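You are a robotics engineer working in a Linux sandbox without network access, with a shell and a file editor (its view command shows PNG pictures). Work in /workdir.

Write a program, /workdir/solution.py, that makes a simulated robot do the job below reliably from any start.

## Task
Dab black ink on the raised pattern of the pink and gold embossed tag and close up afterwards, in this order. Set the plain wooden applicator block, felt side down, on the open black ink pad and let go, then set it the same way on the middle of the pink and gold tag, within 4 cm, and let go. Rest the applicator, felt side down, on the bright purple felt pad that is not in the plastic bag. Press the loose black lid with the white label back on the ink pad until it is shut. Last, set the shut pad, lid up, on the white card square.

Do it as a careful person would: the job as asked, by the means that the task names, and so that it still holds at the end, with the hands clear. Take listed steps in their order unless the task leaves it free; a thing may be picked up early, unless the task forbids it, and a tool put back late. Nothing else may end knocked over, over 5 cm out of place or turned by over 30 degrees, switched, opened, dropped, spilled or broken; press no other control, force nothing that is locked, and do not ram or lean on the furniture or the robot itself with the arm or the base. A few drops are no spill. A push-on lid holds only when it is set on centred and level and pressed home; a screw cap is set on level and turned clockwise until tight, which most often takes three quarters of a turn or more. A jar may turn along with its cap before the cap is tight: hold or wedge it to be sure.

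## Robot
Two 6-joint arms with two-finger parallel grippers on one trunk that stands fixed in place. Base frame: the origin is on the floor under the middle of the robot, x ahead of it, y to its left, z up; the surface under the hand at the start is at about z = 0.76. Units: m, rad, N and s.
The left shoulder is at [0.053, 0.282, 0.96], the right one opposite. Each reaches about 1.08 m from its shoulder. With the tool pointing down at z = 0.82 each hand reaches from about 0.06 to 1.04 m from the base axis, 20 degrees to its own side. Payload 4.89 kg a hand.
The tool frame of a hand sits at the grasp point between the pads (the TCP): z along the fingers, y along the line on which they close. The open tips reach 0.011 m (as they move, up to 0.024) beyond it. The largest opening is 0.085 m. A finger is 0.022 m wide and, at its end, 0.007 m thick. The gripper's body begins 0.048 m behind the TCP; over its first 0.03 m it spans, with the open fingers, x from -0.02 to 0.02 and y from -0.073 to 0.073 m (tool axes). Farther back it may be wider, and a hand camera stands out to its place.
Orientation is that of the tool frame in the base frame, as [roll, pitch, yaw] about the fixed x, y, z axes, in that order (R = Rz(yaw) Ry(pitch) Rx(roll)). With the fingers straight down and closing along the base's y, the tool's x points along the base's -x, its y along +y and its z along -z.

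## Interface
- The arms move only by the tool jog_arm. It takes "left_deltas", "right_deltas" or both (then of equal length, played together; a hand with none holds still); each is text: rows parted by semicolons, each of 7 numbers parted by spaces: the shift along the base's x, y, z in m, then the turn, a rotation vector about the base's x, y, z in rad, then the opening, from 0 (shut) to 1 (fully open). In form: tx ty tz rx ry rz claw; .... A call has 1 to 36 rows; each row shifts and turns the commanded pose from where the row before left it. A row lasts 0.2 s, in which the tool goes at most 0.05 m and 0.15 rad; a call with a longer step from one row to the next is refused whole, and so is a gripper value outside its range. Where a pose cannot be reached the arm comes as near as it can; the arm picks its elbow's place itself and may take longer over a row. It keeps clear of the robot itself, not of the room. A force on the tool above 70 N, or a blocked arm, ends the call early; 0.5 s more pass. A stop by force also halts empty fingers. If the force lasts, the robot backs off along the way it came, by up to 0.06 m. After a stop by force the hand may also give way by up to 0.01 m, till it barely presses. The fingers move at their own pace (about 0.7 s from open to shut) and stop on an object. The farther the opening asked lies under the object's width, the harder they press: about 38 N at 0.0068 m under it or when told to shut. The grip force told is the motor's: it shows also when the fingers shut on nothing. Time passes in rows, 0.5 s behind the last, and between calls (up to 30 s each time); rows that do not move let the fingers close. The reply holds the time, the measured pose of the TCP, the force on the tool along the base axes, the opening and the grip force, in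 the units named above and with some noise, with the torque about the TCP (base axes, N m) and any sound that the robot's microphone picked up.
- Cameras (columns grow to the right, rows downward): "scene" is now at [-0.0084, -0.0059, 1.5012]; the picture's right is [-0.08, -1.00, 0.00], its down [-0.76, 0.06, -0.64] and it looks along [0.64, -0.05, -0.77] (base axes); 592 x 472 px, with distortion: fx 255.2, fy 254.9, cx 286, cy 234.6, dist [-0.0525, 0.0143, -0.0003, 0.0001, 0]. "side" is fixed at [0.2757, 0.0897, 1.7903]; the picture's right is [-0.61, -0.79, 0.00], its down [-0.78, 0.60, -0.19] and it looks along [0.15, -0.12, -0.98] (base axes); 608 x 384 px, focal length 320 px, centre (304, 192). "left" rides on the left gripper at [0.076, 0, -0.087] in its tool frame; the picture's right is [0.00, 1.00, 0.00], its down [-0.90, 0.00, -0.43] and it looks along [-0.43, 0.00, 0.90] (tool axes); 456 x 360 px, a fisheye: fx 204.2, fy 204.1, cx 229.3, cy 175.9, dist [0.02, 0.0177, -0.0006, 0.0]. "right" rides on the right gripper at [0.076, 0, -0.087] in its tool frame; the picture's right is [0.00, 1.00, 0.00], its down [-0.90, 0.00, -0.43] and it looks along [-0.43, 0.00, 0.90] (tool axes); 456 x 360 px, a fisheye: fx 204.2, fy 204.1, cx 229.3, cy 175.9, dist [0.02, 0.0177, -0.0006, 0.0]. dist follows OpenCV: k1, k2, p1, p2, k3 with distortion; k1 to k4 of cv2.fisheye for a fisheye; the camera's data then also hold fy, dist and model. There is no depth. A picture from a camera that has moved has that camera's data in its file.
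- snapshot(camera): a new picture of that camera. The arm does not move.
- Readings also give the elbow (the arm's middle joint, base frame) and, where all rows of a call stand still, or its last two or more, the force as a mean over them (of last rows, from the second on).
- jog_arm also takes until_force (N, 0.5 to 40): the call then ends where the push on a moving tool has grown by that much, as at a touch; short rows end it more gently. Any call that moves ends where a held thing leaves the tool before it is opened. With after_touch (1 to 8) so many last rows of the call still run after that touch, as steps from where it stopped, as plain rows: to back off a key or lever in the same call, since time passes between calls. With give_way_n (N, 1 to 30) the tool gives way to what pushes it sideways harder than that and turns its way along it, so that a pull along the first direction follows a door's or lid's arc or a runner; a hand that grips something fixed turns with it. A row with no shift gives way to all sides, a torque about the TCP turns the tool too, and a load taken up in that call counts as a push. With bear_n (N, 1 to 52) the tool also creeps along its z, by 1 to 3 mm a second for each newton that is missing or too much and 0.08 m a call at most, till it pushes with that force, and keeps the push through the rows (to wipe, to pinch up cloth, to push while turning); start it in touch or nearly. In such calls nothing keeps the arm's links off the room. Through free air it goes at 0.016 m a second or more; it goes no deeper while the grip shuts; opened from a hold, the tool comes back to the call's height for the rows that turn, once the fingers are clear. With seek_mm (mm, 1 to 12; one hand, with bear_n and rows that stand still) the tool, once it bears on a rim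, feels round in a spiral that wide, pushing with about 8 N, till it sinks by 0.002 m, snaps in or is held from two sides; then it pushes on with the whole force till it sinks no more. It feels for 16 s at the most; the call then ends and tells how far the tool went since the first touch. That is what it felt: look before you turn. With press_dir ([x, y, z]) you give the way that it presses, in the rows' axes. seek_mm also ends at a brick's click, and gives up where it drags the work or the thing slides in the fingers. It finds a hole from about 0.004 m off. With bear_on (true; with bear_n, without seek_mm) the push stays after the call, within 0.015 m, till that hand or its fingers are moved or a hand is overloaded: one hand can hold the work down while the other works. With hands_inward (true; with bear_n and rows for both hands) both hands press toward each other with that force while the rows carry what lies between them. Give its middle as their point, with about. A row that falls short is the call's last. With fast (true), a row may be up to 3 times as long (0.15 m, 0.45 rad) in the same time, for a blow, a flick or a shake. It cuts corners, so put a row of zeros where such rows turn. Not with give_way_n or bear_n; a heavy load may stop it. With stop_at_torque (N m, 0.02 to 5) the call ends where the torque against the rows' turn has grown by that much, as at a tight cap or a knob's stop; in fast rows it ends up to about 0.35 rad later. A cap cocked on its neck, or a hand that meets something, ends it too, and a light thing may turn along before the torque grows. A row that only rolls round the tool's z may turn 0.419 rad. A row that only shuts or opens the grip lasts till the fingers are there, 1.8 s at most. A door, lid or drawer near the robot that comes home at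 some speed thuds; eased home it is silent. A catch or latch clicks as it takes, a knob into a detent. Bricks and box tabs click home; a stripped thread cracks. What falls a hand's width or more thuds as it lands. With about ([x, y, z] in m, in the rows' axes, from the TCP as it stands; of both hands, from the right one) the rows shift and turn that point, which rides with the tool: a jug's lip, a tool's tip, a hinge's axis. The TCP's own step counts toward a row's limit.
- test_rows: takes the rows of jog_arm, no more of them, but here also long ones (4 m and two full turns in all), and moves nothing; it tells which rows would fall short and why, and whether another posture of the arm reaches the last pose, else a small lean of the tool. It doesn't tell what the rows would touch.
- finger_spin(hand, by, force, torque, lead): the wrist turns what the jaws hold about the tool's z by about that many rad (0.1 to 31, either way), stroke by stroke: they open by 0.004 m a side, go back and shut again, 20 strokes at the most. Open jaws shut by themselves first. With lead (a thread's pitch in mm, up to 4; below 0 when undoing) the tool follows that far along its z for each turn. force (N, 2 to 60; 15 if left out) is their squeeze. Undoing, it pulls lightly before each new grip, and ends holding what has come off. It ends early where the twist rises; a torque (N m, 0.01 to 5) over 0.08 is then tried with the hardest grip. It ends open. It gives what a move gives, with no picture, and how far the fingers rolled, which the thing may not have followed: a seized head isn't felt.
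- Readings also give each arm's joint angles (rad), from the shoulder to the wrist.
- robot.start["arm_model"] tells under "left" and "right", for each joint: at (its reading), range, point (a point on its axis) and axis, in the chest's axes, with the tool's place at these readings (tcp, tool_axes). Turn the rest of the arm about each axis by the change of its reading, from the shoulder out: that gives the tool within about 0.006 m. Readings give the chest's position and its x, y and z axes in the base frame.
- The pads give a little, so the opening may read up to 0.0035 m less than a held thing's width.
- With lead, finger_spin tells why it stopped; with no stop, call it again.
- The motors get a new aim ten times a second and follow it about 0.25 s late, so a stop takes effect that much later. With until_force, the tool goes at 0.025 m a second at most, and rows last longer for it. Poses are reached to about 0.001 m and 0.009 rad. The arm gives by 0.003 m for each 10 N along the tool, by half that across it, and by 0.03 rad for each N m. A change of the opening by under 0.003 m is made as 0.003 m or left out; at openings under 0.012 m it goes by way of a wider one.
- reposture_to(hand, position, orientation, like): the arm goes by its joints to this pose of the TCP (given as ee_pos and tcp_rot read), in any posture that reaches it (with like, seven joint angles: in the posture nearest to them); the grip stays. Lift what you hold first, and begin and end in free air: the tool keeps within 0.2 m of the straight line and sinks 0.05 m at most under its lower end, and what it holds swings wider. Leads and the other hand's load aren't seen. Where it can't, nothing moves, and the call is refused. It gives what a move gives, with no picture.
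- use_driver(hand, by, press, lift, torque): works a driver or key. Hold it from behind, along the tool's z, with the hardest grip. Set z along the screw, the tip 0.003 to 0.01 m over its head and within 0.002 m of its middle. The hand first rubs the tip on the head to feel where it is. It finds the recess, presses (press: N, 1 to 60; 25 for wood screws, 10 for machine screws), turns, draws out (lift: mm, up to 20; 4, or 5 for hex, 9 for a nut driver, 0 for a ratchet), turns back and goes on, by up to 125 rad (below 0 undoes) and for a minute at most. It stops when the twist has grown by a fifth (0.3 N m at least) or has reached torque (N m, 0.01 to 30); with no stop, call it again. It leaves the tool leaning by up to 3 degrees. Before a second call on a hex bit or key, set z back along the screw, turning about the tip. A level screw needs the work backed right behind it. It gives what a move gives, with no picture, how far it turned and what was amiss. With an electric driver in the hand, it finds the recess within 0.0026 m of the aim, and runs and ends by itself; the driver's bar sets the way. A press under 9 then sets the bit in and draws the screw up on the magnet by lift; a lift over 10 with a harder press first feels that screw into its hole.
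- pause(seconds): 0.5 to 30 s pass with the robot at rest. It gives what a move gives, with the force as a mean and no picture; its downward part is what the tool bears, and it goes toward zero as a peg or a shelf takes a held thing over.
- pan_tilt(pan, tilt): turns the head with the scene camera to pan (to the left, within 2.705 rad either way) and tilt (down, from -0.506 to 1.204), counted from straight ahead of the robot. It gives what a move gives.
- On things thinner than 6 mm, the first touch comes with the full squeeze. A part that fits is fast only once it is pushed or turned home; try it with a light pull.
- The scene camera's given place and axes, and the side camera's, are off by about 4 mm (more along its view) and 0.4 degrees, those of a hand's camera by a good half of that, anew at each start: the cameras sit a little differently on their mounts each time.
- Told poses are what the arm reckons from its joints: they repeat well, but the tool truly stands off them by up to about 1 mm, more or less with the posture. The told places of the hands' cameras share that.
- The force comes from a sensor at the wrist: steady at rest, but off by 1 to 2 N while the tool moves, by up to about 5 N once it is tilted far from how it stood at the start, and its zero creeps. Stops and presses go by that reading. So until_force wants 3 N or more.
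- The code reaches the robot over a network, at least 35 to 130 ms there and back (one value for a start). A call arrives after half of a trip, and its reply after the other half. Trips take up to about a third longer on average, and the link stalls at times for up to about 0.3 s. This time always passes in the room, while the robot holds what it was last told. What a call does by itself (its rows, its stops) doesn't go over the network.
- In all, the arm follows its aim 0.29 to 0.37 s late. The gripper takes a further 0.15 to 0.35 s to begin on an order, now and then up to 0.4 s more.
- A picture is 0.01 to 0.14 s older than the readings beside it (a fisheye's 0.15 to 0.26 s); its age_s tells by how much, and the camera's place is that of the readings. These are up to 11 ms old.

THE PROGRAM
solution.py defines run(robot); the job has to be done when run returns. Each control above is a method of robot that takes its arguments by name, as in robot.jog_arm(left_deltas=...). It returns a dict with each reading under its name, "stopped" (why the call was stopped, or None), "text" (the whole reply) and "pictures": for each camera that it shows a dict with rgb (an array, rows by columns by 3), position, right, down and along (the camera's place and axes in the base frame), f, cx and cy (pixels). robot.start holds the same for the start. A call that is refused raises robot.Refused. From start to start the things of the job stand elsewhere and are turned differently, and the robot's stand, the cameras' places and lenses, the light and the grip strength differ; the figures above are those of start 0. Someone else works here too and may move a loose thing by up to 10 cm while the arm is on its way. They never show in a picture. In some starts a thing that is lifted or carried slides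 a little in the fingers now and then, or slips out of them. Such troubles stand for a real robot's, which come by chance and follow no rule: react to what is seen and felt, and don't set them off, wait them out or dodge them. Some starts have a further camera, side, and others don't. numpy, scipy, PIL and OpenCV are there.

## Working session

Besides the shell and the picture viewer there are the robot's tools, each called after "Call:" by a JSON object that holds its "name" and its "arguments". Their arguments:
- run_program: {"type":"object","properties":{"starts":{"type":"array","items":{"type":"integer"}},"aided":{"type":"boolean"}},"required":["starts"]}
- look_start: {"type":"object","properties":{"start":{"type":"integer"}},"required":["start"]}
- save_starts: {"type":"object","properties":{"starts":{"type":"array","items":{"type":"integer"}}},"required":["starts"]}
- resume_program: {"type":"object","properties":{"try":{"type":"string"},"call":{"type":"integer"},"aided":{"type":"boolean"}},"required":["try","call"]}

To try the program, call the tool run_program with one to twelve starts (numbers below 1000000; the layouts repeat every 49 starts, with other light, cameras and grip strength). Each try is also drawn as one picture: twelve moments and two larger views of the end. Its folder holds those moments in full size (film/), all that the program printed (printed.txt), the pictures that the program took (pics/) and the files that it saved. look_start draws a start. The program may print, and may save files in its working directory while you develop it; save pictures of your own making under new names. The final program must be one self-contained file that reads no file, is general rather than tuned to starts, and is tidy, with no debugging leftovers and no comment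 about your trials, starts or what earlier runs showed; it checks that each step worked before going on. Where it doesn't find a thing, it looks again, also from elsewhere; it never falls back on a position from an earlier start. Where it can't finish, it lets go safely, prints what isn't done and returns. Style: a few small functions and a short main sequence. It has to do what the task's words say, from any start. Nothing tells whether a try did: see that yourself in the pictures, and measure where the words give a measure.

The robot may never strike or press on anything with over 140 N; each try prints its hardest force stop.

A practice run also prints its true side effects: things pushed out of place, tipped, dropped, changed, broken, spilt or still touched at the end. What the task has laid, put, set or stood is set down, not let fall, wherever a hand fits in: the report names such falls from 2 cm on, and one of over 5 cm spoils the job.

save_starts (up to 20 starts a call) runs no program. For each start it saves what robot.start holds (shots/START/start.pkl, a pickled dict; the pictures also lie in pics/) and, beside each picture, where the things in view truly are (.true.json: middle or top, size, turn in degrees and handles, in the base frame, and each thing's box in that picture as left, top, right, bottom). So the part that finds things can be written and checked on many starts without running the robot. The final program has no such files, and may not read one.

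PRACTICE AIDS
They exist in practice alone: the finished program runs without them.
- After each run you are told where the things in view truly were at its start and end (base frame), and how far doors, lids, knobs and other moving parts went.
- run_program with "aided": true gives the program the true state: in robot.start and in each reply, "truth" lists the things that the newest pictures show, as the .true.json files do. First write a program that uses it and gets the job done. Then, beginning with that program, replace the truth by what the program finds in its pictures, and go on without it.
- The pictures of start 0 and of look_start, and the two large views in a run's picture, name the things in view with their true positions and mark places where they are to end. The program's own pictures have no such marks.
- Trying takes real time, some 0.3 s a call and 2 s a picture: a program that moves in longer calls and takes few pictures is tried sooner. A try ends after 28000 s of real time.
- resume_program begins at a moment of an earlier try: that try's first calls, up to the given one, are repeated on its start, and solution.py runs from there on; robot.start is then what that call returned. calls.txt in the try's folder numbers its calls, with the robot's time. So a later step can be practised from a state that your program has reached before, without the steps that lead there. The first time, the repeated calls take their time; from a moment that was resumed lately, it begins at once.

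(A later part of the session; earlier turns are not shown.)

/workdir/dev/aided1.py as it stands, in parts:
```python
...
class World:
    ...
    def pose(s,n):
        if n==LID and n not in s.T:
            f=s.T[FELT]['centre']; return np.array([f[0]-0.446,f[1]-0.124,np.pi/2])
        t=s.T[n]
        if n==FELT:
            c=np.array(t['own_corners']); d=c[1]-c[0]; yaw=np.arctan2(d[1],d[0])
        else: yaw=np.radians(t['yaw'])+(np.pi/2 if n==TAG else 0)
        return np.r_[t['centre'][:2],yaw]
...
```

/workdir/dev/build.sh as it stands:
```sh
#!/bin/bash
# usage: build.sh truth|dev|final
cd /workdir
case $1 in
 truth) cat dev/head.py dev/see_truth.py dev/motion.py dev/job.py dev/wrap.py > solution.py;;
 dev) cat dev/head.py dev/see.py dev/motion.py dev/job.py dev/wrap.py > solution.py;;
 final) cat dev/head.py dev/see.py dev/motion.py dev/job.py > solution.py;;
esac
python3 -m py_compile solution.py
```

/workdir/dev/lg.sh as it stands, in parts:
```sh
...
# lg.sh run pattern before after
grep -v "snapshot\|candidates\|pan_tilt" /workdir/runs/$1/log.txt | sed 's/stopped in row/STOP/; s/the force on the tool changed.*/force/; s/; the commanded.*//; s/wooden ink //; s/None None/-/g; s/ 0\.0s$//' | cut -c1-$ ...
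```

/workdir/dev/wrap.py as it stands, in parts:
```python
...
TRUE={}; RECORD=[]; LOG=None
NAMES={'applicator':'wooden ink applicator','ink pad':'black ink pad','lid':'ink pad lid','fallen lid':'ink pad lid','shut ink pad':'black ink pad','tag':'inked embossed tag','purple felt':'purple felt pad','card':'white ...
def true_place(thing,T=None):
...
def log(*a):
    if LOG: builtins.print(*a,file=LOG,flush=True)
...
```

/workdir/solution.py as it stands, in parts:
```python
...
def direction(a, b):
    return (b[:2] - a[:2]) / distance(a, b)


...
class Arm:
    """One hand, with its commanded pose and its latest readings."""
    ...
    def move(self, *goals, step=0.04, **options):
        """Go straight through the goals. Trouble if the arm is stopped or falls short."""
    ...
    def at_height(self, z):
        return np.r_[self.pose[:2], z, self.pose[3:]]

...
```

```bash
cd /workdir/dev; grep -v "snapshot\|candidates\|pan_tilt" ../runs/042_start215/log.txt | sed 's/stopped in row/STOP/; s/the force on the tool changed.*/force/; s/; the commanded.*//; s/wooden ink //' | cut -c1-170 | sed -n '/^19 r/,/^31 l/p'; echo; grep -v "snapshot\|candidates\|pan_tilt" ../runs/038_start201/log.txt | sed 's/stopped in row/STOP/; s/the force on the tool changed.*/force/; s/; the commanded.*//; s/wooden ink //' | cut -c1-170 | sed -n '/^13 /,/^27 /p'
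```

```text
19 r 2  t 55.1 [0.7998, 0.1035, 0.7864] [64.8 34.4] [-1.9, -1.0, 7.0] 0.0
20 l 36  t 63.1 [0.7752, 0.2316, 0.8084] [-34.7  -0. ] [-0.2, -0.3, -1.0] 0.056
   MOVED applicator [0.783, 0.197, 0.788] 55.0 -> [0.775, 0.232, 0.781] 55.0 1 None
   MOVED stained craft sheet [0.747, 0.174, 0.766] None -> [0.745, 0.175, 0.761] None None 0.768
   MOVED black felt pad [0.845, 0.256, 0.774] None -> [0.846, 0.256, 0.762] None None 0.763
   MOVED speckled grey felt pad [0.828, 0.299, 0.771] None -> [0.829, 0.308, 0.761] None None 0.762
21 l 36  t 71.1 [0.7667, 0.266, 0.8131] [-34.7  -0. ] [-0.2, -0.9, -0.6] 0.056
   MOVED applicator [0.775, 0.232, 0.781] 55.0 -> [0.767, 0.266, 0.786] 55.0 1 None
22 l 36  t 79.1 [0.7586, 0.3006, 0.8157] [-34.7  -0. ] [-0.9, -0.6, -0.6] 0.056
   MOVED applicator [0.767, 0.266, 0.786] 55.0 -> [0.759, 0.301, 0.788] 55.0 1 None
23 l 35  t 86.9 [0.7516, 0.3331, 0.8226] [-34.7  -0. ] [-0.8, -0.5, -0.8] 0.056
   MOVED applicator [0.759, 0.301, 0.788] 55.0 -> [0.751, 0.334, 0.795] 55.0 1 None
24 r 25  t 92.7 [0.36, -0.5198, 1.0] [-0.   0.1] [0.3, 0.1, 0.0] 0.0
25 l 24  t 95.3 [0.7197, 0.1217, 0.8228] [-23.7  -0.1] [-0.9, 0.2, -0.2] 0.0483 STOP 11 (left hand): the held thing left the tool
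   MOVED applicator [0.752, 0.333, 0.795] 55.0 -> [0.725, 0.157, 0.771] 61.0 0 None
PRINT Could not set the applicator on the ink pad: STOP 11 (left hand): the held thing left the tool
26 l 1  t 96.5 [0.7195, 0.1209, 0.8228] [-23.7  -0.1] [-0.7, 0.7, 0.3] 0.0704
27 l 2  t 97.6 [0.7196, 0.121, 0.8627] [-23.7  -0. ] [-0.6, 0.6, -0.8] 0.0704
28 l 18  t 102.0 [0.3595, 0.5193, 1.0002] [-0.1 -0. ] [-0.5, -0.1, -0.1] 0.0704
31 l 18  t 110.0 [0.7237, 0.124, 0.8796] [-21.4   0.1] [-0.6, 0.4, 0.4] 0.0851

13 l 4  t 34.8 [0.6889, 0.1521, 0.8217] [-21.1  -0.1] [-0.2, 0.4, 0.1] 0.0503
14 l 6 5 t 36.6 [0.6891, 0.152, 0.7905] [-21.1  -0.1] [-0.2, -0.5, 0.0] 0.0503
15 l 1  t 38.6 [0.689, 0.1519, 0.7916] [-21.1  -0.1] [-0.3, 0.3, 0.0] 0.0359
16 l 8  t 40.9 [0.6891, 0.1519, 0.8062] [-21.1  -0.1] [0.1, 0.0, -1.2] 0.0359
   MOVED applicator [0.691, 0.152, 0.773] 159.0 -> [0.691, 0.152, 0.788] 159.0 0 None
   MOVED stained craft sheet [0.799, 0.126, 0.761] None -> [0.798, 0.126, 0.765] None None 0.779
17 r 22  t 47.0 [0.7043, 0.0592, 0.811] [64.9 34.2] [1.4, 0.2, -0.6] 0.0
18 r 18 4 t 50.6 [0.7054, 0.0592, 0.7865] [64.9 34.2] [1.0, -0.6, 0.6] 0.0 STOP 16 (right hand): force
   MOVED speckled grey felt pad [0.877, 0.246, 0.762] None -> [0.877, 0.246, 0.766] None None 0.772
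19 r 2  t 51.7 [0.7054, 0.0591, 0.7864] [64.9 34.3] [0.5, -0.5, 5.6] 0.0
20 l 36  t 59.5 [0.6808, 0.1864, 0.8123] [-21.1  -0.1] [0.3, 0.1, -0.8] 0.0359
   MOVED applicator [0.691, 0.152, 0.788] 159.0 -> [0.682, 0.186, 0.794] 159.0 0 None
   MOVED stained craft sheet [0.797, 0.127, 0.765] None -> [0.798, 0.126, 0.761] None None 0.766
   MOVED speckled grey felt pad [0.877, 0.247, 0.767] None -> [0.879, 0.245, 0.762] None None 0.762
   MOVED black felt pad [0.895, 0.208, 0.764] None -> [0.898, 0.205, 0.762] None None 0.762
21 l 36  t 67.3 [0.6733, 0.2209, 0.8171] [-21.1  -0.1] [0.3, -0.4, -0.8] 0.0359
   MOVED applicator [0.682, 0.186, 0.794] 159.0 -> [0.675, 0.221, 0.799] 159.0 0 None
22 l 36  t 75.2 [0.6655, 0.2547, 0.8223] [-21.1  -0.1] [0.4, 0.1, -0.8] 0.0359
   MOVED applicator [0.675, 0.221, 0.799] 159.0 -> [0.667, 0.254, 0.804] 159.0 0 None
23 l 15  t 78.8 [0.6612, 0.2687, 0.8263] [-21.1  -0.1] [0.2, -0.3, -0.8] 0.0359
   MOVED applicator [0.667, 0.254, 0.804] 159.0 -> [0.663, 0.268, 0.808] 159.0 0 None
24 r 23  t 84.1 [0.3598, -0.5195, 0.9997] [0.1 0.2] [-0.4, 0.3, -0.1] 0.0
25 l 20  t 88.8 [0.7196, -0.194, 0.8258] [-43.3  -0.2] [0.4, 0.5, -0.9] 0.0359
   MOVED applicator [0.663, 0.268, 0.808] 159.0 -> [0.721, -0.195, 0.803] 137.0 2 None
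   confirm ink pad [0.7008, -0.1749, 0.76, 2.387] true [0.7, -0.175, 0.76, -0.75] err 0.8 mm -0.2 deg 0.0s
27 l 2  t 89.9 [0.7013, -0.1753, 0.8258] [-43.3  -0.1] [0.1, 0.1, -0.9] 0.0359
```

```bash
cd /workdir/runs; ls -d 039* 040* 041*; for r in 039* 040* 041*; do echo "== $r"; cut -c1-170 $r/printed.txt | head -24; done; cat 020_start*/printed.txt | cut -c1-150 | head -30
```

```text
039_start201
040_start201
041_start201
== 039_start201
[('wooden ink applicator', [0.55, 0.031, 0.938]), ("applicator's hook tape", [0.55, 0.023, 0.932])]
[('wooden ink applicator', [0.55, 0.031, 0.938]), ("applicator's hook tape", [0.55, 0.023, 0.932])]
== 040_start201
left
right
== 041_start201
applicator onto ink pad: the ink pad has moved
lid onto ink pad: the right hand fell short
applicator onto ink pad: the fingers met something over the applicator
applicator onto ink pad: the fingers met something over the applicator
applicator onto ink pad: the fingers met something over the applicator
applicator onto ink pad: the fingers met something over the applicator
applicator onto ink pad: the fingers met something over the applicator
applicator onto ink pad: the fingers met something over the applicator
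Not done: applicator onto ink pad.
Not done: applicator onto tag.
Not done: applicator onto purple felt.
Not done: lid onto ink pad.
Not done: shut ink pad onto card.
```

```bash
cd /workdir/runs; sed -n '19,22p' 038_start201/calls.txt | cut -c1-400; sed -n '19,21p' 042_start215/calls.txt | cut -c1-400; ls 041_start201; cut -c1-150 041_start201/log.txt | head -20
```

```text
19 51.7 s jog_arm
20 59.5 s jog_arm
21 67.3 s jog_arm
22 75.2 s jog_arm
19 55.1 s jog_arm
20 63.1 s jog_arm
21 71.1 s jog_arm
calls.txt
film
film.png
log.txt
pics
printed.txt
record.pkl
solution.py
1 l 6  t 53.5 [0.6878, 0.1567, 0.8072] [-21.1  -0.1] [0.4, 0.0, -0.7] 0.0359
   MOVED wooden ink applicator [0.691, 0.152, 0.788] 159.0 -> [0.689, 0.156, 0.789] 159.0 0 None
   MOVED speckled grey felt pad [0.877, 0.247, 0.767] None -> [0.877, 0.245, 0.762] None None 0.763
   MOVED black felt pad [0.895, 0.208, 0.764] None -> [0.897, 0.205, 0.763] None None 0.765
2 snapshot {'camera': 'right'}
3 pause {'seconds': 0.6}
F 0.005 [0.4, 0.1, -0.4] [('used brow', [0.689, 0.156, 0.777], None, 180), ('stained c', [0.798, 0.125, 0.765], 0.779, None)]
4 l 6  t 56.5 [0.6873, 0.1615, 0.8079] [-21.1  -0.1] [0.0, -0.3, -0.7] 0.0359
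   MOVED wooden ink applicator [0.689, 0.156, 0.789] 159.0 -> [0.689, 0.161, 0.79] 159.0 0 None
5 snapshot {'camera': 'right'}
6 pause {'seconds': 0.6}
F 0.01 [0.0, -0.2, -0.5] [('used brow', [0.689, 0.161, 0.778], None, 180), ('stained c', [0.798, 0.125, 0.765], 0.779, None)]
7 l 6  t 59.6 [0.6869, 0.1667, 0.8093] [-21.1  -0.1] [0.4, 0.0, -0.8] 0.0359
   MOVED wooden ink applicator [0.689, 0.161, 0.79] 159.0 -> [0.688, 0.166, 0.791] 159.0 0 None
8 snapshot {'camera': 'right'}
9 pause {'seconds': 0.6}
F 0.015 [0.1, 0.1, -0.9] [('used brow', [0.688, 0.166, 0.779], None, 180), ('stained c', [0.798, 0.125, 0.765], 0.78, None)]
10 l 6  t 62.6 [0.6859, 0.1717, 0.8093] [-21.1  -0.1] [0.1, -0.3, -0.5] 0.0359
   MOVED wooden ink applicator [0.688, 0.166, 0.791] 159.0 -> [0.687, 0.171, 0.791] 159.0 0 None
11 snapshot {'camera': 'right'}
```

```bash
cd /workdir/dev; cat > exp_snag.py <<'EOF'

def job(robot):
    arm = Arm(robot, 'left'); arm.opening = 0.028
    take = np.array([0.6891, 0.1519, 0.7912, *arm.pose[3:]])
    way = direction(np.array([0.7054, 0.0591]), take)
    arm.pose = take + [0, 0, 0.015, 0, 0]
    goal = take + np.r_[0.06 * way, 0.025, 0, 0]
    path = np.linspace(arm.pose, goal, 62)
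    def state(tag):
        robot.snapshot(camera='right')
        log(tag, [(n[:9], TRUE[n]['centre'], TRUE[n].get('top_z'), TRUE[n].get('tilt')) for n in ('used brown applicator felt', 'stained craft sheet') if n in TRUE])
    for k in range(8):
        try:
            arm.move(goal, step=0.001, until_force=2)
            break
        except Trouble as t:
            state('STOP')
            robot.pause(seconds=0.6)
            state('later')
    state('end')
    arm.move(arm.at_height(0.9))
    TRUE.pop('used brown applicator felt', None)
    state('up')
EOF
./build.sh dev; cat exp_snag.py >> ../solution.py
```

```text
(no output)
```

Call:
{"name": "resume_program", "arguments": {"try": "038_start201", "call": 19, "aided": true}}

```text
start 201: the program ran to its end; ended at 68 s after 7 calls; force stops 0; side effects: applicator is still touched; craft sheet is still touched; picture: runs/044_start201/film.png
truly, at the start (base frame, m): wooden ink applicator middle [0.69, 0.15, 0.773], turned 159.0 degrees; black ink pad middle [0.7, -0.175, 0.768], turned -43.0 degrees; inked embossed tag middle [0.462, 0.23, 0.761], turned 32.0 degrees; purple felt pad middle [0.966, 0.124, 0.761], its own corners [[0.941, 0.131, 0.761], [0.966, 0.103, 0.761], [0.986, 0.113, 0.761], [0.968, 0.147, 0.761]], 100% lying open; white mount board square middle [0.448, -0.163, 0.761], turned -19.0 degrees; upper die middle [0.862, -0.385, 0.848], slid to -0.0 (shut 0.0, open 0.038); press lever middle [0.918, -0.385, 0.997], turned to -0.0 degrees (shut 0.0, open 80.0); embossing press middle [0.87, -0.385, 0.837], turned -90.0 degrees; smooth foil tag middle [0.88, -0.211, 0.761], turned -94.0 degrees; fluted lid middle [0.721, 0.339, 0.78], turned -120.0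 degrees; embossed silver tag middle [0.855, -0.099, 0.761], turned -82.0 degrees; embossing powder jar middle [0.721, 0.339, 0.771], turned -120.0 degrees; lamp head middle [0.835, 0.397, 1.303], turned to -0.0 degrees (shut -30.0, open 30.0); ink pad lid middle [0.52, 0.0, 0.766], turned -90.0 degrees; foil tape roll middle [0.806, 0.397, 0.768], turned -90.0 degrees; green felt pad middle [0.844, 0.335, 0.77], its own corners [[0.823, 0.345, 0.766], [0.839, 0.313, 0.771], [0.864, 0.323, 0.774], [0.851, 0.357, 0.77]], 100% lying open
truly, at the end (base frame, m): wooden ink applicator middle [0.68, 0.21, 0.881], turned 159.0 degrees; black ink pad middle [0.7, -0.175, 0.768], turned -43.0 degrees; inked embossed tag middle [0.462, 0.23, 0.761], turned 32.0 degrees; purple felt pad middle [0.966, 0.124, 0.761], its own corners [[0.941, 0.131, 0.761], [0.966, 0.103, 0.761], [0.986, 0.113, 0.761], [0.968, 0.147, 0.761]], 100% lying open; white mount board square middle [0.448, -0.163, 0.761], turned -19.0 degrees; used brown applicator felt middle [0.68, 0.21, 0.869], turned 159.0 degrees; stained craft sheet middle [0.797, 0.127, 0.76], its own corners [[0.653, 0.231, 0.76], [0.663, 0.011, 0.76], [0.941, 0.023, 0.76], [0.932, 0.243, 0.76]], 100% lying open; fluted lid middle [0.721, 0.339, 0.78], turned -120.0 degrees; embossing powder jar middle [0.721, 0.339, 0.771], turned -120.0 degrees; ink pad lid middle [0.52, 0.0, 0.766], turned -90.0 degrees; embossed silver tag middle [0.855, -0.099, 0.761], turned -82.0 degrees; black felt pad middle [0.897, 0.207, 0.762], its own corners [[0.878, 0.222, 0.762], [0.877, 0.194, 0.762], [0.913, 0.19, 0.762], [0.92, 0.22, 0.762]], 100% lying open; green felt pad middle [0.844, 0.335, 0.77], its own corners [[0.823, 0.345, 0.766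], [0.839, 0.313, 0.771], [0.864, 0.323, 0.774], [0.851, 0.357, 0.77]], 100% lying open; tan felt pad middle [0.84, 0.337, 0.767], its own corners [[0.822, 0.353, 0.763], [0.834, 0.316, 0.768], [0.857, 0.323, 0.771], [0.849, 0.359, 0.766]], 100% lying open; clean felt pad middle [0.845, 0.327, 0.763], its own corners [[0.835, 0.348, 0.762], [0.821, 0.326, 0.764], [0.855, 0.306, 0.765], [0.87, 0.328, 0.762]], 100% lying open; speckled grey felt pad middle [0.879, 0.247, 0.762], its own corners [[0.855, 0.262, 0.761], [0.857, 0.233, 0.762], [0.901, 0.233, 0.762], [0.9, 0.262, 0.761]], 100% lying open
truly, parts that move: upper die slides from 0 (shut) to 38 (open) mm: -0 at the start, -0 to -0 on the way, -0 at the end; press lever turns from 0 (shut) to 80 (open) degrees: -0 at the start, -0 to -0 on the way, -0 at the end; lamp head turns from -30 (shut) to 30 (open) degrees: -0 at the start, -0 to -0 on the way, -0 at the end
```

```bash
cd /workdir/runs; cut -c1-260 044_start201/log.txt | grep -v MOVED
```

```text
1 l 36 2 t 59.5 [0.683, 0.1871, 0.8124] [-21.1  -0.1] [0.1, -0.1, -0.9] 0.0359
2 l 25 2 t 65.2 [0.6793, 0.2107, 0.8161] [-21.1  -0.1] [-0.2, -0.4, -0.9] 0.0359
3 snapshot {'camera': 'right'}
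end [('used brow', [0.681, 0.21, 0.786], None, 180), ('stained c', [0.797, 0.127, 0.76], 0.761, None)]
4 l 3  t 66.5 [0.6784, 0.2109, 0.8998] [-21.1  -0.1] [0.0, 0.1, -1.0] 0.0359
5 snapshot {'camera': 'right'}
up [('used brow', [0.68, 0.21, 0.87], None, 180), ('stained c', [0.797, 0.127, 0.76], 0.761, None)]
6 snapshot {'camera': 'scene'}
END ('wooden ink applicator', [0.68, 0.21, 0.881], [0.871, 0.892]) ('used brown applicator felt', [0.68, 0.21, 0.87], [0.868, 0.871]) ('purple felt pad', [0.966, 0.124, 0.761], None) ('black ink pad', [0.7, -0.175, 0.768], [0.76, 0.776]) ('ink pad lid', [0.52,
```

```bash
cd /workdir/runs; for r in 009* 012* 013* 014* 015* 016* 017*; do echo "== $r"; cut -c1-120 $r/printed.txt | head -12 | tr '\n' '|' | cut -c1-900; echo; done
```

```text
== 009_start0
  l 9 {} -> 2.5 [0.3599, 0.5197, 0.9999] [-0.   0.2] [0.5, -0.5, -0.1] 0.0853 0.1 []|  r 9 {} -> 5.0 [0.3594, -0.5196, 1.0001] [-0.   0.2] [0.1, -0.6, 0.7] 0.0853 0.0 []|  snap scene s|[ 0.812       0.012       0.78813546 -0.03490659  0.        ] [ 0.8086826   0.11411418  0.78666299 -1.13446401  0.5     |  l 19 {} -> 10.6 [0.8081, 0.113, 0.7989] [-65.   28.6] [-1.6, -0.5, -1.7] 0.0 28.8 []|  l 12 {'until_force': 4} -> 13.0 [0.8085, 0.1132, 0.787] [-64.9  28.5] [-1.4, -0.1, -0.6] 0.0 27.9 ['stopped in row 9 (|  l 3 {} -> 14.2 [0.8085, 0.1133, 0.7869] [-65.1  28.7] [-3.4, 0.0, 6.1] 0.0 27.8 []|  OFF [ 0.8086826   0.11411418  0.783      -1.13446401  0.5       ] [ 0.8085      0.1133      0.7869     -1.13535761  0.|  r 20 {} -> 19.0 [0.8114, 0.0133, 0.8074] [-2.1  0.1] [0.1, -0.4, 0.1] 0.0531 0.0 []|  r 3 {} -> 20.3 [0.811, 0.0131, 0.7878] [-2.1  0.1] [-0.5, -0.5, 0.9] 0.0531 0.1 []|  r 1 {} 

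== 009_start2
  l 11 {} -> 2.9 [0.3592, 0.5191, 1.0003] [0.  0.1] [-0.5, -0.2, -0.5] 0.0853 0.2 []|  r 11 {} -> 5.9 [0.3598, -0.5198, 0.9991] [0.  0.2] [0.7, 0.5, 0.4] 0.0853 0.0 []|  snap scene s|[ 0.702       0.139       0.78813546 -1.78023584  0.        ] [0.6986826  0.03688582 0.78666299 1.13446401 0.5       ] T|  r 20 {} -> 12.1 [0.6986, 0.0372, 0.798] [64.9 28.6] [0.4, 0.2, 1.0] 0.0 26.8 []|  r 12 {'until_force': 4} -> 14.4 [0.6986, 0.0371, 0.787] [64.9 28.6] [0.0, 0.3, 1.6] 0.0 26.3 ['stopped in row 8 (right|  r 3 {} -> 15.8 [0.6986, 0.037, 0.7868] [64.8 28.7] [-1.5, -0.3, 9.2] 0.0 26.6 []|  OFF [0.6986826  0.03688582 0.783      1.13446401 0.5       ] [0.6986    0.037     0.7868    1.1318277 0.501    ]|  l 16 {} -> 19.7 [0.701, 0.1385, 0.8084] [-101.8   -0. ] [0.0, -0.5, 0.4] 0.0531 0.1 []|  l 3 {} -> 21.1 [0.7014, 0.1387, 0.788] [-101.8   -0. ] [-0.2, -0.1, 0.0] 0.0531 0.0 []|  l 1 {} -> 23.2 

== 009_start47
  l 12 {} -> 3.1 [0.3597, 0.5194, 0.9994] [-0.   0.2] [-0.1, -0.4, 0.1] 0.0851 0.0 []|  r 11 {} -> 6.0 [0.36, -0.5192, 0.9994] [0.  0.2] [-0.1, 0.2, -0.2] 0.0851 0.1 []|  snap scene s|[ 0.814       0.044       0.78813546 -0.2268928   0.        ] [ 0.8106826   0.14611418  0.78666299 -1.13446401  0.5     |  l 18 {} -> 11.6 [0.8094, 0.1458, 0.7985] [-64.8  28.9] [0.6, -0.4, 0.4] 0.0 12.5 []|  l 12 {'until_force': 4} -> 13.9 [0.8095, 0.1463, 0.7876] [-64.8  28.8] [1.0, -0.4, 0.6] 0.0 11.9 ['stopped in row 9 (l|  l 3 {} -> 15.2 [0.8095, 0.1464, 0.7874] [-64.9  29. ] [-0.6, -0.4, 7.5] 0.0 12.3 []|  OFF [ 0.8106826   0.14611418  0.7836     -1.13446401  0.5       ] [ 0.8095      0.1464      0.7874     -1.13285135  0.|  r 21 {} -> 20.1 [0.8144, 0.0447, 0.8086] [-13.    0.1] [-0.3, 0.3, 0.8] 0.0531 0.0 []|  r 3 {} -> 21.4 [0.8143, 0.0442, 0.7882] [-13.    0.1] [-0.3,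 0.4, 0.8] 0.0531 0.2 []|  r 1 

== 012_start12
pressed 0 0.763 app 0.763 0 13.6 0.0404|spread 0.763 app 0.763 0 -0.3 0.0444|spread 0.763 app 0.763 0 -0.4 0.0524|up 0.763 app 0.763 0 0.3 0.0524|LIFTED 0.775 app 0.774 0 -0.4 0.036|pressed 1 0.763 app 0.763 0 13.1 0.0608|spread 0.763 app 0.763 0 0.9 0.064|spread 0.763 app 0.763 0 0.5 0.0721|up 0.763 app 0.763 0 -0.7 0.0721|LIFTED 0.774 app 0.773 0 -0.5 0.056|

== 012_start2
pressed 0 0.766 app 0.763 0 19.1 0.0397|spread 0.767 app 0.763 0 -0.2 0.0444|spread 0.763 app 0.763 0 -0.4 0.0525|up 0.763 app 0.763 0 0.1 0.0525|LIFTED 0.775 app 0.773 0 -0.8 0.036|pressed 1 0.769 app 0.763 0 15.4 0.0603|spread 0.763 app 0.763 0 -0.6 0.0641|spread 0.763 app 0.763 0 -0.7 0.0719|up 0.763 app 0.763 0 -0.5 0.0719|LIFTED 0.764 app 0.773 0 -0.9 0.056|

== 012_start47
pressed 0 0.763 app 0.763 0 13.0 0.0403|spread 0.766 app 0.763 1 -0.2 0.0446|spread 0.764 app 0.763 0 -0.1 0.0525|up 0.764 app 0.763 0 -0.4 0.0525|LIFTED 0.774 app 0.772 0 -0.5 0.036|pressed 1 0.77 app 0.763 0 12.8 0.0607|spread 0.767 app 0.763 1 0.1 0.064|spread 0.765 app 0.763 0 0.2 0.0719|up 0.765 app 0.763 0 -0.2 0.0719|LIFTED 0.773 app 0.773 0 -0.4 0.0561|

== 013_start12
grip 0.763 [0.698, 0.125] app 0.763 [-0.3, 2.1]|up5 0.764 [0.698, 0.125] app 0.767 [-0.1, -0.5]|0.005 0.764 [0.698, 0.125] app 0.767 [0.7, -0.7]|up 0.764 [0.698, 0.125] app 0.771 [-0.3, -0.6]|

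== 013_start2
grip 0.76 [0.699, 0.125] app 0.763 [0.5, 0.3]|up5 0.76 [0.699, 0.125] app 0.767 [0.4, -0.3]|0.005 0.76 [0.699, 0.125] app 0.768 [0.7, 0.1]|up 0.76 [0.698, 0.125] app 0.771 [0.8, -0.3]|

== 013_start9
grip 0.764 [0.748, 0.125] app 0.763 [-0.1, 1.4]|up5 0.765 [0.748, 0.125] app 0.763 [-0.1, 1.0]|0.005 0.766 [0.748, 0.125] app 0.763 [-0.1, 0.9]|0.01 0.768 [0.748, 0.125] app 0.763 [0.4, 0.6]|0.02 0.768 [0.748, 0.125] app 0.763 [0.3, 1.2]|0.03 0.768 [0.748, 0.125] app 0.763 [0.2, 0.8]|0.045 0.768 [0.748, 0.125] app 0.763 [0.2, 1.1]|0.06 0.768 [0.748, 0.125] app 0.763 [0.2, 0.7]|0.08 0.768 [0.748, 0.125] app 0.763 [0.4, 1.2]|0.1 0.769 [0.748, 0.125] app 0.763 [-0.1, 1.3]|0.12 0.769 [0.748, 0.125] app 0.763 [0.0, 0.6]|0.14 0.769 [0.748, 0.125] app 0.763 [-0.1, 0.6]|

== 014_start12
touch 0.763 app 0.763 0 1.1 0.8074|pressed 12 0.763 app 0.763 0 10.9 0.8072|off 0.763 app 0.763 0 -0.2 0.8299|LIFTED 0.774 app 0.773 0 -0.3 0.8006|touch 0.763 app 0.763 0 0.6 0.8077|pressed 40 0.763 app 0.763 0 24.7 0.8075|off 0.763 app 0.763 0 0.6 0.8297|LIFTED 0.774 app 0.773 0 -0.6 0.8011|

== 014_start2
touch 0.763 app 0.763 0 0.7 0.807|pressed 12 0.763 app 0.763 0 8.7 0.8069|off 0.763 app 0.763 0 -0.3 0.8298|LIFTED 0.774 app 0.773 0 -0.7 0.8017|touch 0.764 app 0.763 0 0.0 0.807|pressed 40 0.764 app 0.763 0 22.6 0.8067|off 0.764 app 0.763 0 -0.3 0.8303|LIFTED 0.775 app 0.774 0 -0.2 0.802|

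== 014_start9
touch 0.763 app 0.763 0 0.8 0.8073|pressed 12 0.763 app 0.763 0 7.9 0.8072|off 0.763 app 0.763 0 -0.9 0.8299|LIFTED 0.773 app 0.773 0 -0.8 0.802|touch 0.763 app 0.763 0 0.6 0.8072|pressed 40 0.763 app 0.763 0 21.1 0.8071|off 0.763 app 0.763 0 -0.4 0.8304|LIFTED 0.774 app 0.773 0 -0.6 0.8016|

== 015_start12
press 0.763 [0.699, 0.125] app 0.763 0 [-0.5, 3.8] None|pin 0.763 [0.699, 0.125] app 0.763 0 [0.5, -0.3] None|0.010 0.763 [0.699, 0.125] app 0.763 0 [0.8, 0.2] None|0.030 0.763 [0.699, 0.125] app 0.763 0 [0.4, 0.1] None|0.060 0.763 [0.699, 0.125] app 0.763 0 [0.4, 0.0] None|0.088 0.764 [0.699, 0.125] app 0.763 0 [0.9, 0.0] None|up 0.764 [0.699, 0.125] app 0.794 0 [0.5, -0.7] None|down 0.764 [0.698, 0.125] app 0.76 0 [0.4, -0.8] None|

== 015_start13
press 0.763 [0.748, 0.125] app 0.763 0 [0.8, 3.9] None|pin 0.763 [0.748, 0.125] app 0.763 0 [1.5, 0.3] None|0.010 0.763 [0.748, 0.125] app 0.763 0 [0.1, 0.5] None|0.030 0.763 [0.748, 0.125] app 0.763 0 [1.4, 0.3] None|0.060 0.763 [0.748, 0.125] app 0.763 0 [1.1, 0.4] None|0.087 0.764 [0.748, 0.125] app 0.763 0 [1.9, -0.1] None|up 0.764 [0.748, 0.125] app 0.795 0 [1.0, 0.0] None|down 0.764 [0.748, 0.125] app 0.76 0 [1.1, 1.1] None|

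== 015_start2
press 0.763 [0.698, 0.125] app 0.763 0 [-0.1, 6.7] None|pin 0.763 [0.696, 0.125] app 0.763 0 [0.4, 0.4] None|0.010 0.763 [0.697, 0.125] app 0.763 0 [1.3, 0.8] None|0.030 0.763 [0.697, 0.125] app 0.763 0 [0.9, 0.1] None|0.060 0.763 [0.697, 0.125] app 0.763 0 [0.9, -0.2] None|0.169 0.763 [0.697, 0.125] app 0.763 0 [0.8, 0.1] None|up 0.763 [0.697, 0.125] app 0.794 0 [-0.4, -0.7] None|down 0.764 [0.697, 0.126] app 0.76 0 [0.5, -0.5] None|

== 016_start2
[0.76, 0.781]|

== 017_start12
press 0.764 [0.699, 0.125] app 0.763 0 [-1.0, 8.7] 10.7 None|0.010 0.764 [0.699, 0.122] app 0.763 0 [8.0, 6.5] 9.7 None|0.030 0.766 [0.699, 0.121] app 0.763 0 [4.0, 10.2] 10.7 None|0.060 0.767 [0.699, 0.12] app 0.762 0 [1.9, 4.8] 10.2 None|0.088 0.77 [0.699, 0.122] app 0.76 0 [1.3, 2.2] 11.2 None|up 0.77 [0.699, 0.122] app 0.791 0 [0.1, -0.7] 11.1 None|down 0.769 [0.699, 0.123] app 0.76 0 [0.2, -0.3] 0.4 None|

== 017_start2
press 0.767 [0.7, 0.125] app 0.762 1 [0.6, 7.0] 10.4 None|0.010 0.765 [0.701, 0.122] app 0.762 1 [15.8, 6.6] 11.2 None|0.030 0.766 [0.702, 0.12] app 0.762 1 [4.1, 8.1] 8.7 None|0.060 0.767 [0.704, 0.12] app 0.761 1 [3.6, 6.4] 10.4 None|0.169 0.77 [0.73, 0.124] app 0.76 0 [1.9, 3.8] 10.5 None|up 0.768 [0.73, 0.125] app 0.791 0 [0.2, -0.8] 10.2 None|down 0.769 [0.73, 0.126] app 0.76 0 [0.3, -0.5] -0.1 None|
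```

```bash
cd /workdir/dev; cat moved.py; python3 moved.py 2>&1 | tail -30 | cut -c1-200
```

```text
import sys,re,glob
HELD={'applicator':['wooden ink applicator'],'lid':['ink pad lid'],'shut':['ink pad lid','black ink pad']}
for f in sorted(sum((glob.glob('/workdir/runs/%s*/log.txt'%a) for a in sys.argv[1:]),[])):
    held=[];cur=None;last=''
    for l in open(f):
        if 'PLAN' in l: cur=l.split()[1]
        m=re.match(r'\d+ [lr] .*\] (0\.\d+)',l)
        if m:
            last=l
            if cur and min(abs(float(m.group(1))-w) for w in(.036,.056,.066))<.0012: held=HELD[cur]
        if 'recognise' in l or 'candidates' in l: held=[]
        m=re.match(r'\s+MOVED (.*?) \[(.*?)\].*-> \[(.*?)\]',l)
        if m and m.group(1) not in held:
            a,b=[[float(v) for v in m.group(i).split(',')] for i in(2,3)]
            if ((a[0]-b[0])**2+(a[1]-b[1])**2)**.5>0.008: print(f.split('/')[-2],last[:50],l.strip()[:130])
```

```bash
cd /workdir/dev; python3 moved.py 02 03 04 2>&1 | grep -v "felt pad\|craft sheet" | cut -c1-190 | tail -30
```

```text
032_start148 38 r 7  t 83.9 [0.5877, -0.2197, 0.8798] [20.7 -0. MOVED ink pad lid [0.452, -0.151, 0.775] 109.0 -> [0.45, -0.143, 0.775] 108.0 9 None
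032_start148 116 r 22 8 t 271.8 [0.4385, -0.168, 0.7864] [-54.  MOVED black ink pad [0.531, -0.193, 0.768] -49.0 -> [0.51, -0.219, 0.768] -22.0 0 None
032_start148 116 r 22 8 t 271.8 [0.4385, -0.168, 0.7864] [-54.  MOVED ink pad lid [0.49, -0.14, 0.775] 125.0 -> [0.449, -0.214, 0.775] 180.0 10 None
032_start148 125 r 16 8 t 289.5 [0.4412, -0.2422, 0.7862] [2.5  MOVED black ink pad [0.51, -0.22, 0.768] -22.0 -> [0.524, -0.255, 0.768] 0.0 0 None
032_start148 125 r 16 8 t 289.5 [0.4412, -0.2422, 0.7862] [2.5  MOVED ink pad lid [0.449, -0.215, 0.775] -179.0 -> [0.473, -0.278, 0.775] -145.0 10 None
033_start148 28 r 11 8 t 62.6 [0.5428, -0.2728, 0.8029] [-29.7  MOVED ink pad lid [0.553, -0.272, 0.775] 166.0 -> [0.546, -0.294, 0.77] 162.0 6 None
033_start148 114 r 14 8 t 228.3 [0.5386, -0.2761, 0.8032] [-33. MOVED black ink pad [0.57, -0.232, 0.768] -23.0 -> [0.556, -0.255, 0.768] -23.0 0 None
033_start148 114 r 14 8 t 228.3 [0.5386, -0.2761, 0.8032] [-33. MOVED ink pad lid [0.558, -0.262, 0.775] 158.0 -> [0.528, -0.314, 0.77] 157.0 7 None
034_start148 28 r 3  t 60.8 [0.5278, -0.2778, 0.802] [-38.5   0 MOVED ink pad lid [0.557, -0.255, 0.775] 153.0 -> [0.532, -0.29, 0.766] 151.0 0 None
034_start148 63 r 1  t 121.0 [0.5308, -0.2909, 0.7923] [-29.1   MOVED black ink pad [0.572, -0.232, 0.768] -26.0 -> [0.578, -0.223, 0.768] -27.0 0 None
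035_start148 28 r 5  t 60.0 [0.6465, -0.2429, 0.8019] [78.   0. MOVED ink pad lid [0.604, -0.234, 0.777] 165.0 -> [0.676, -0.251, 0.766] 168.0 0 None
035_start148 28 r 5  t 60.0 [0.6465, -0.2429, 0.8019] [78.   0. MOVED smooth foil tag [0.78, -0.211, 0.761] -94.0 -> [0.809, -0.207, 0.761] -88.0 0 None
036_start148 157 r 1  t 325.6 [0.5508, -0.1603, 0.7945] [ 5.5 - MOVED black ink pad [0.573, -0.223, 0.768] -24.0 -> [0.573, -0.214, 0.768] -24.0 0 None
036_start148 174 r 1  t 354.9 [0.5505, -0.1568, 0.7947] [5.3 0. MOVED black ink pad [0.573, -0.216, 0.768] -24.0 -> [0.573, -0.208, 0.768] -24.0 0 None
037_start148 31 r 12  t 62.1 [0.4198, -0.0022, 0.7975] [89.6  0 MOVED ink pad lid [0.548, -0.173, 0.775] 179.0 -> [0.422, 0.033, 0.788] -93.0 14 None
037_start148 92 r 1  t 202.1 [0.5628, -0.1511, 0.7945] [-21.5   MOVED black ink pad [0.572, -0.221, 0.768] -22.0 -> [0.576, -0.212, 0.768] -22.0 0 None
037_start148 92 r 1  t 202.1 [0.5628, -0.1511, 0.7945] [-21.5   MOVED ink pad lid [0.596, -0.162, 0.77] 158.0 -> [0.6, -0.153, 0.77] 158.0 7 None
037_start148 98 r 2  t 217.4 [0.5856, -0.159, 0.8014] [-15.     MOVED ink pad lid [0.599, -0.154, 0.77] 158.0 -> [0.603, -0.144, 0.766] 156.0 0 None
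037_start148 287 r 1  t 623.1 [0.6161, -0.1427, 0.785] [-23.2   MOVED black ink pad [0.578, -0.21, 0.768] -23.0 -> [0.582, -0.203, 0.768] -23.0 0 None
037_start148 301 r 7  t 648.2 [0.6159, -0.143, 0.7975] [-23.5   MOVED ink pad lid [0.517, -0.226, 0.775] 147.0 -> [0.648, -0.155, 0.792] 159.0 14 None
038_start153 117 r 7  t 264.3 [0.4213, 0.0018, 0.7977] [89.9 -0 MOVED ink pad lid [0.532, -0.057, 0.766] -135.0 -> [0.42, -0.016, 0.78] -94.0 1 None
039_start201 1 l 9  t 91.2 [0.5489, 0.0506, 0.9505] [-43.3   0. MOVED wooden ink applicator [0.721, -0.195, 0.803] 137.0 -> [0.55, 0.05, 0.927] 137.0 1 None
039_start201 3 l 7  t 95.1 [0.5499, 0.05, 0.9508] [-90.   51.8] MOVED wooden ink applicator [0.55, 0.049, 0.927] 90.0 -> [0.55, 0.031, 0.938] 90.0 50 None
040_start201 2 l 3  t 86.4 [0.6999, 0.2003, 0.8595] [ 0.2 -0.2] MOVED wooden ink applicator [0.663, 0.268, 0.861] 159.0 -> [0.701, 0.2, 0.837] -180.0 2 None
040_start201 4 l 12  t 89.6 [0.5502, 0.0505, 0.9496] [-89.9   0 MOVED wooden ink applicator [0.701, 0.2, 0.836] -180.0 -> [0.55, 0.049, 0.927] 90.0 1 None
040_start201 5 l 7  t 91.7 [0.5499, 0.0502, 0.9506] [-89.7  51. MOVED wooden ink applicator [0.55, 0.049, 0.927] 90.0 -> [0.55, 0.031, 0.938] 90.0 50 None
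042_start215 114 r 5  t 337.6 [0.6273, -0.128, 0.8016] [11.5  0 MOVED black ink pad [0.64, -0.21, 0.768] -95.0 -> [0.632, -0.152, 0.768] -79.0 0 None
042_start215 114 r 5  t 337.6 [0.6273, -0.128, 0.8016] [11.5  0 MOVED ink pad lid [0.636, -0.184, 0.777] -99.0 -> [0.61, -0.072, 0.775] -79.0 10 None
044_start201 1 l 36 2 t 59.5 [0.683, 0.1871, 0.8124] [-21.1  -0 MOVED wooden ink applicator [0.691, 0.152, 0.788] 159.0 -> [0.685, 0.187, 0.794] 159.0 0 None
044_start201 2 l 25 2 t 65.2 [0.6793, 0.2107, 0.8161] [-21.1  - MOVED wooden ink applicator [0.685, 0.187, 0.794] 159.0 -> [0.681, 0.21, 0.798] 159.0 0 None
```

```bash
cd /workdir/dev; python3 moved.py 02 03 04 2>&1 | grep -v "_start148\|_start201" | cut -c1-180 | head -40
```

```text
020_start51 21 l 36  t 63.2 [0.6879, 0.2108, 0.8155] [-12.     MOVED speckled grey felt pad [0.782, 0.245, 0.762] None -> [0.779, 0.256, 0.761] None None 0.761
020_start51 21 l 36  t 63.2 [0.6879, 0.2108, 0.8155] [-12.     MOVED black felt pad [0.8, 0.204, 0.774] None -> [0.797, 0.214, 0.762] None None 0.763
020_start58 16 l 18  t 41.6 [0.6674, -0.2184, 0.8261] [-39.1   MOVED black ink pad [0.648, -0.203, 0.768] -39.0 -> [0.579, -0.338, 0.768] -25.0 0 None
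020_start58 16 l 18  t 41.6 [0.6674, -0.2184, 0.8261] [-39.1   MOVED stained craft sheet [0.748, 0.125, 0.761] None -> [0.622, -0.202, 0.777] None None 0.8
020_start58 16 l 18  t 41.6 [0.6674, -0.2184, 0.8261] [-39.1   MOVED black felt pad [0.843, 0.208, 0.762] None -> [0.743, -0.175, 0.776] None None 0.784
020_start58 18 l 17  t 45.8 [0.801, 0.1367, 0.8262] [-55.8   0 MOVED purple felt pad [0.916, 0.124, 0.761] None -> [0.922, 0.133, 0.761] None None 0.761
020_start58 18 l 17  t 45.8 [0.801, 0.1367, 0.8262] [-55.8   0 MOVED stained craft sheet [0.623, -0.202, 0.777] None -> [0.757, 0.155, 0.778] None None 0.798
020_start58 18 l 17  t 45.8 [0.801, 0.1367, 0.8262] [-55.8   0 MOVED black felt pad [0.743, -0.175, 0.776] None -> [0.881, 0.178, 0.773] None None 0.781
021_start71 119 r 3  t 252.6 [0.5249, -0.1856, 0.8155] [23.1   MOVED ink pad lid [0.484, -0.19, 0.778] -163.0 -> [0.49, -0.197, 0.811] -162.0 12 None
021_start71 121 r 2  t 253.7 [0.5025, -0.1942, 0.815] [22.   0 MOVED black ink pad [0.524, -0.186, 0.802] -156.0 -> [0.502, -0.194, 0.802] -157.0 1 None
021_start71 121 r 2  t 253.7 [0.5025, -0.1942, 0.815] [22.   0 MOVED ink pad lid [0.49, -0.197, 0.811] -162.0 -> [0.468, -0.205, 0.81] -163.0 12 None
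021_start90 109 l 10  t 275.9 [0.4686, -0.0486, 0.7843] [-90.2 MOVED black ink pad [0.67, -0.108, 0.768] 111.0 -> [0.469, -0.048, 0.769] 89.0 1 None
021_start90 124 l 11  t 310.2 [0.6776, -0.1299, 0.8152] [-68.9 MOVED black ink pad [0.47, -0.05, 0.768] 90.0 -> [0.678, -0.13, 0.803] 111.0 0 None
021_start90 126 l 10  t 313.1 [0.4699, -0.0497, 0.8156] [-89.8 MOVED black ink pad [0.678, -0.13, 0.803] 111.0 -> [0.47, -0.05, 0.803] 90.0 0 None
021_start90 140 r 1  t 339.6 [0.4698, -0.0481, 0.8039] [90.    MOVED black ink pad [0.47, -0.05, 0.768] 90.0 -> [0.484, -0.049, 0.768] 88.0 0 None
021_start90 140 r 1  t 339.6 [0.4698, -0.0481, 0.8039] [90.    MOVED ink pad lid [0.47, -0.05, 0.775] -90.0 -> [0.484, -0.049, 0.774] -91.0 0 None
021_start90 141 r 1  t 342.1 [0.47, -0.0481, 0.8034] [90.   0. MOVED black ink pad [0.484, -0.049, 0.768] 88.0 -> [0.465, -0.05, 0.768] 88.0 0 None
021_start90 141 r 1  t 342.1 [0.47, -0.0481, 0.8034] [90.   0. MOVED ink pad lid [0.484, -0.049, 0.774] -91.0 -> [0.465, -0.05, 0.775] -92.0 0 None
021_start90 149 r 1  t 361.6 [0.4644, -0.0477, 0.8038] [88.    MOVED black ink pad [0.465, -0.05, 0.768] 88.0 -> [0.474, -0.05, 0.768] 87.0 0 None
021_start90 149 r 1  t 361.6 [0.4644, -0.0477, 0.8038] [88.    MOVED ink pad lid [0.465, -0.05, 0.775] -92.0 -> [0.474, -0.05, 0.774] -92.0 0 None
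021_start90 150 r 1  t 364.4 [0.4645, -0.048, 0.8043] [88. -0. MOVED black ink pad [0.474, -0.05, 0.768] 87.0 -> [0.464, -0.049, 0.768] 87.0 0 None
021_start90 150 r 1  t 364.4 [0.4645, -0.048, 0.8043] [88. -0. MOVED ink pad lid [0.474, -0.05, 0.774] -92.0 -> [0.464, -0.049, 0.775] -92.0 0 None
021_start90 159 r 1  t 386.8 [0.4635, -0.0472, 0.8044] [88.1   MOVED black ink pad [0.47, -0.049, 0.768] 87.0 -> [0.458, -0.049, 0.768] 86.0 0 None
021_start90 159 r 1  t 386.8 [0.4635, -0.0472, 0.8044] [88.1   MOVED ink pad lid [0.47, -0.049, 0.774] -93.0 -> [0.458, -0.049, 0.775] -93.0 0 None
023_start100 21 l 36  t 66.2 [0.6834, 0.2046, 0.8131] [-12.  -0 MOVED black felt pad [0.799, 0.206, 0.773] None -> [0.802, 0.215, 0.763] None None 0.764
038_start153 117 r 7  t 264.3 [0.4213, 0.0018, 0.7977] [89.9 -0 MOVED ink pad lid [0.532, -0.057, 0.766] -135.0 -> [0.42, -0.016, 0.78] -94.0 1 None
042_start215 20 l 36  t 63.1 [0.7752, 0.2316, 0.8084] [-34.7  - MOVED speckled grey felt pad [0.828, 0.299, 0.771] None -> [0.829, 0.308, 0.761] None None 0.762
042_start215 83 l 24 3.5 t 260.8 [0.9153, 0.1687, 0.7926] [-50. MOVED purple felt pad [0.916, 0.174, 0.761] None -> [0.933, 0.185, 0.766] None None 0.774
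042_start215 114 r 5  t 337.6 [0.6273, -0.128, 0.8016] [11.5  0 MOVED black ink pad [0.64, -0.21, 0.768] -95.0 -> [0.632, -0.152, 0.768] -79.0 0 None
042_start215 114 r 5  t 337.6 [0.6273, -0.128, 0.8016] [11.5  0 MOVED ink pad lid [0.636, -0.184, 0.777] -99.0 -> [0.61, -0.072, 0.775] -79.0 10 None
```

```bash
cd /workdir/dev; awk 'length>120 {print FILENAME": "FNR": "length": "$0}' head.py see.py motion.py job.py; python3 -m pyflakes ../dev/final_v1.py 2>&1 | head
```

```text
head.py: 32: 135: APPLICATOR = Thing('applicator', 0.056, 0.036, 0.0235, 0.005, 0.45, 2.5, (Outline(('yellow', 'smooth'), 0.056, 0.036, 0.016, 0.0235),))
head.py: 37: 131: TAG = Thing('tag', 0.158, 0.079, 0.001, 0.011, 0.35, 0, (Outline(('bright',), 0.158, 0.079), Outline(('speckled',), 0.158, 0.079)))
head.py: 105: 123:     return np.r_[after[:2] + turned(what[:2] - before[:2], turn), what[2] + after[2] - before[2], what[3] + turn, what[4:]]
see.py: 67: 125:         points = np.vstack([np.insert(footprint(thing, place, 0.004), 2, place[2] + up, axis=1) for up in (0, thing.height)])
see.py: 90: 127:             pairs = np.array([np.stack([xy.real, xy.imag, height], -1) for xy in (edge + gap * outward, edge - gap * outward)])
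see.py: 106: 123:         top = self.sample('bright', 0.7, place[:3] + np.insert(turned(np.dstack(grid), place[3]), 2, thing.height, axis=2))
see.py: 130: 127:         tint = np.nan_to_num(self.sample(thing.outlines[0].tints[0], 2.0, np.insert(xy, 2, z + thing.height, axis=1)), nan=-99)
see.py: 134: 121:         scores = np.concatenate([np.prod(self.likeness(thing, part, gap), axis=0) for part in np.array_split(places, 8)])
job.py: 258: 128:     """If the lid has fallen on or against the ink pad, take it back by its outer end or, with no room for that, push it off."""
python3.13: No module named pyflakes
```

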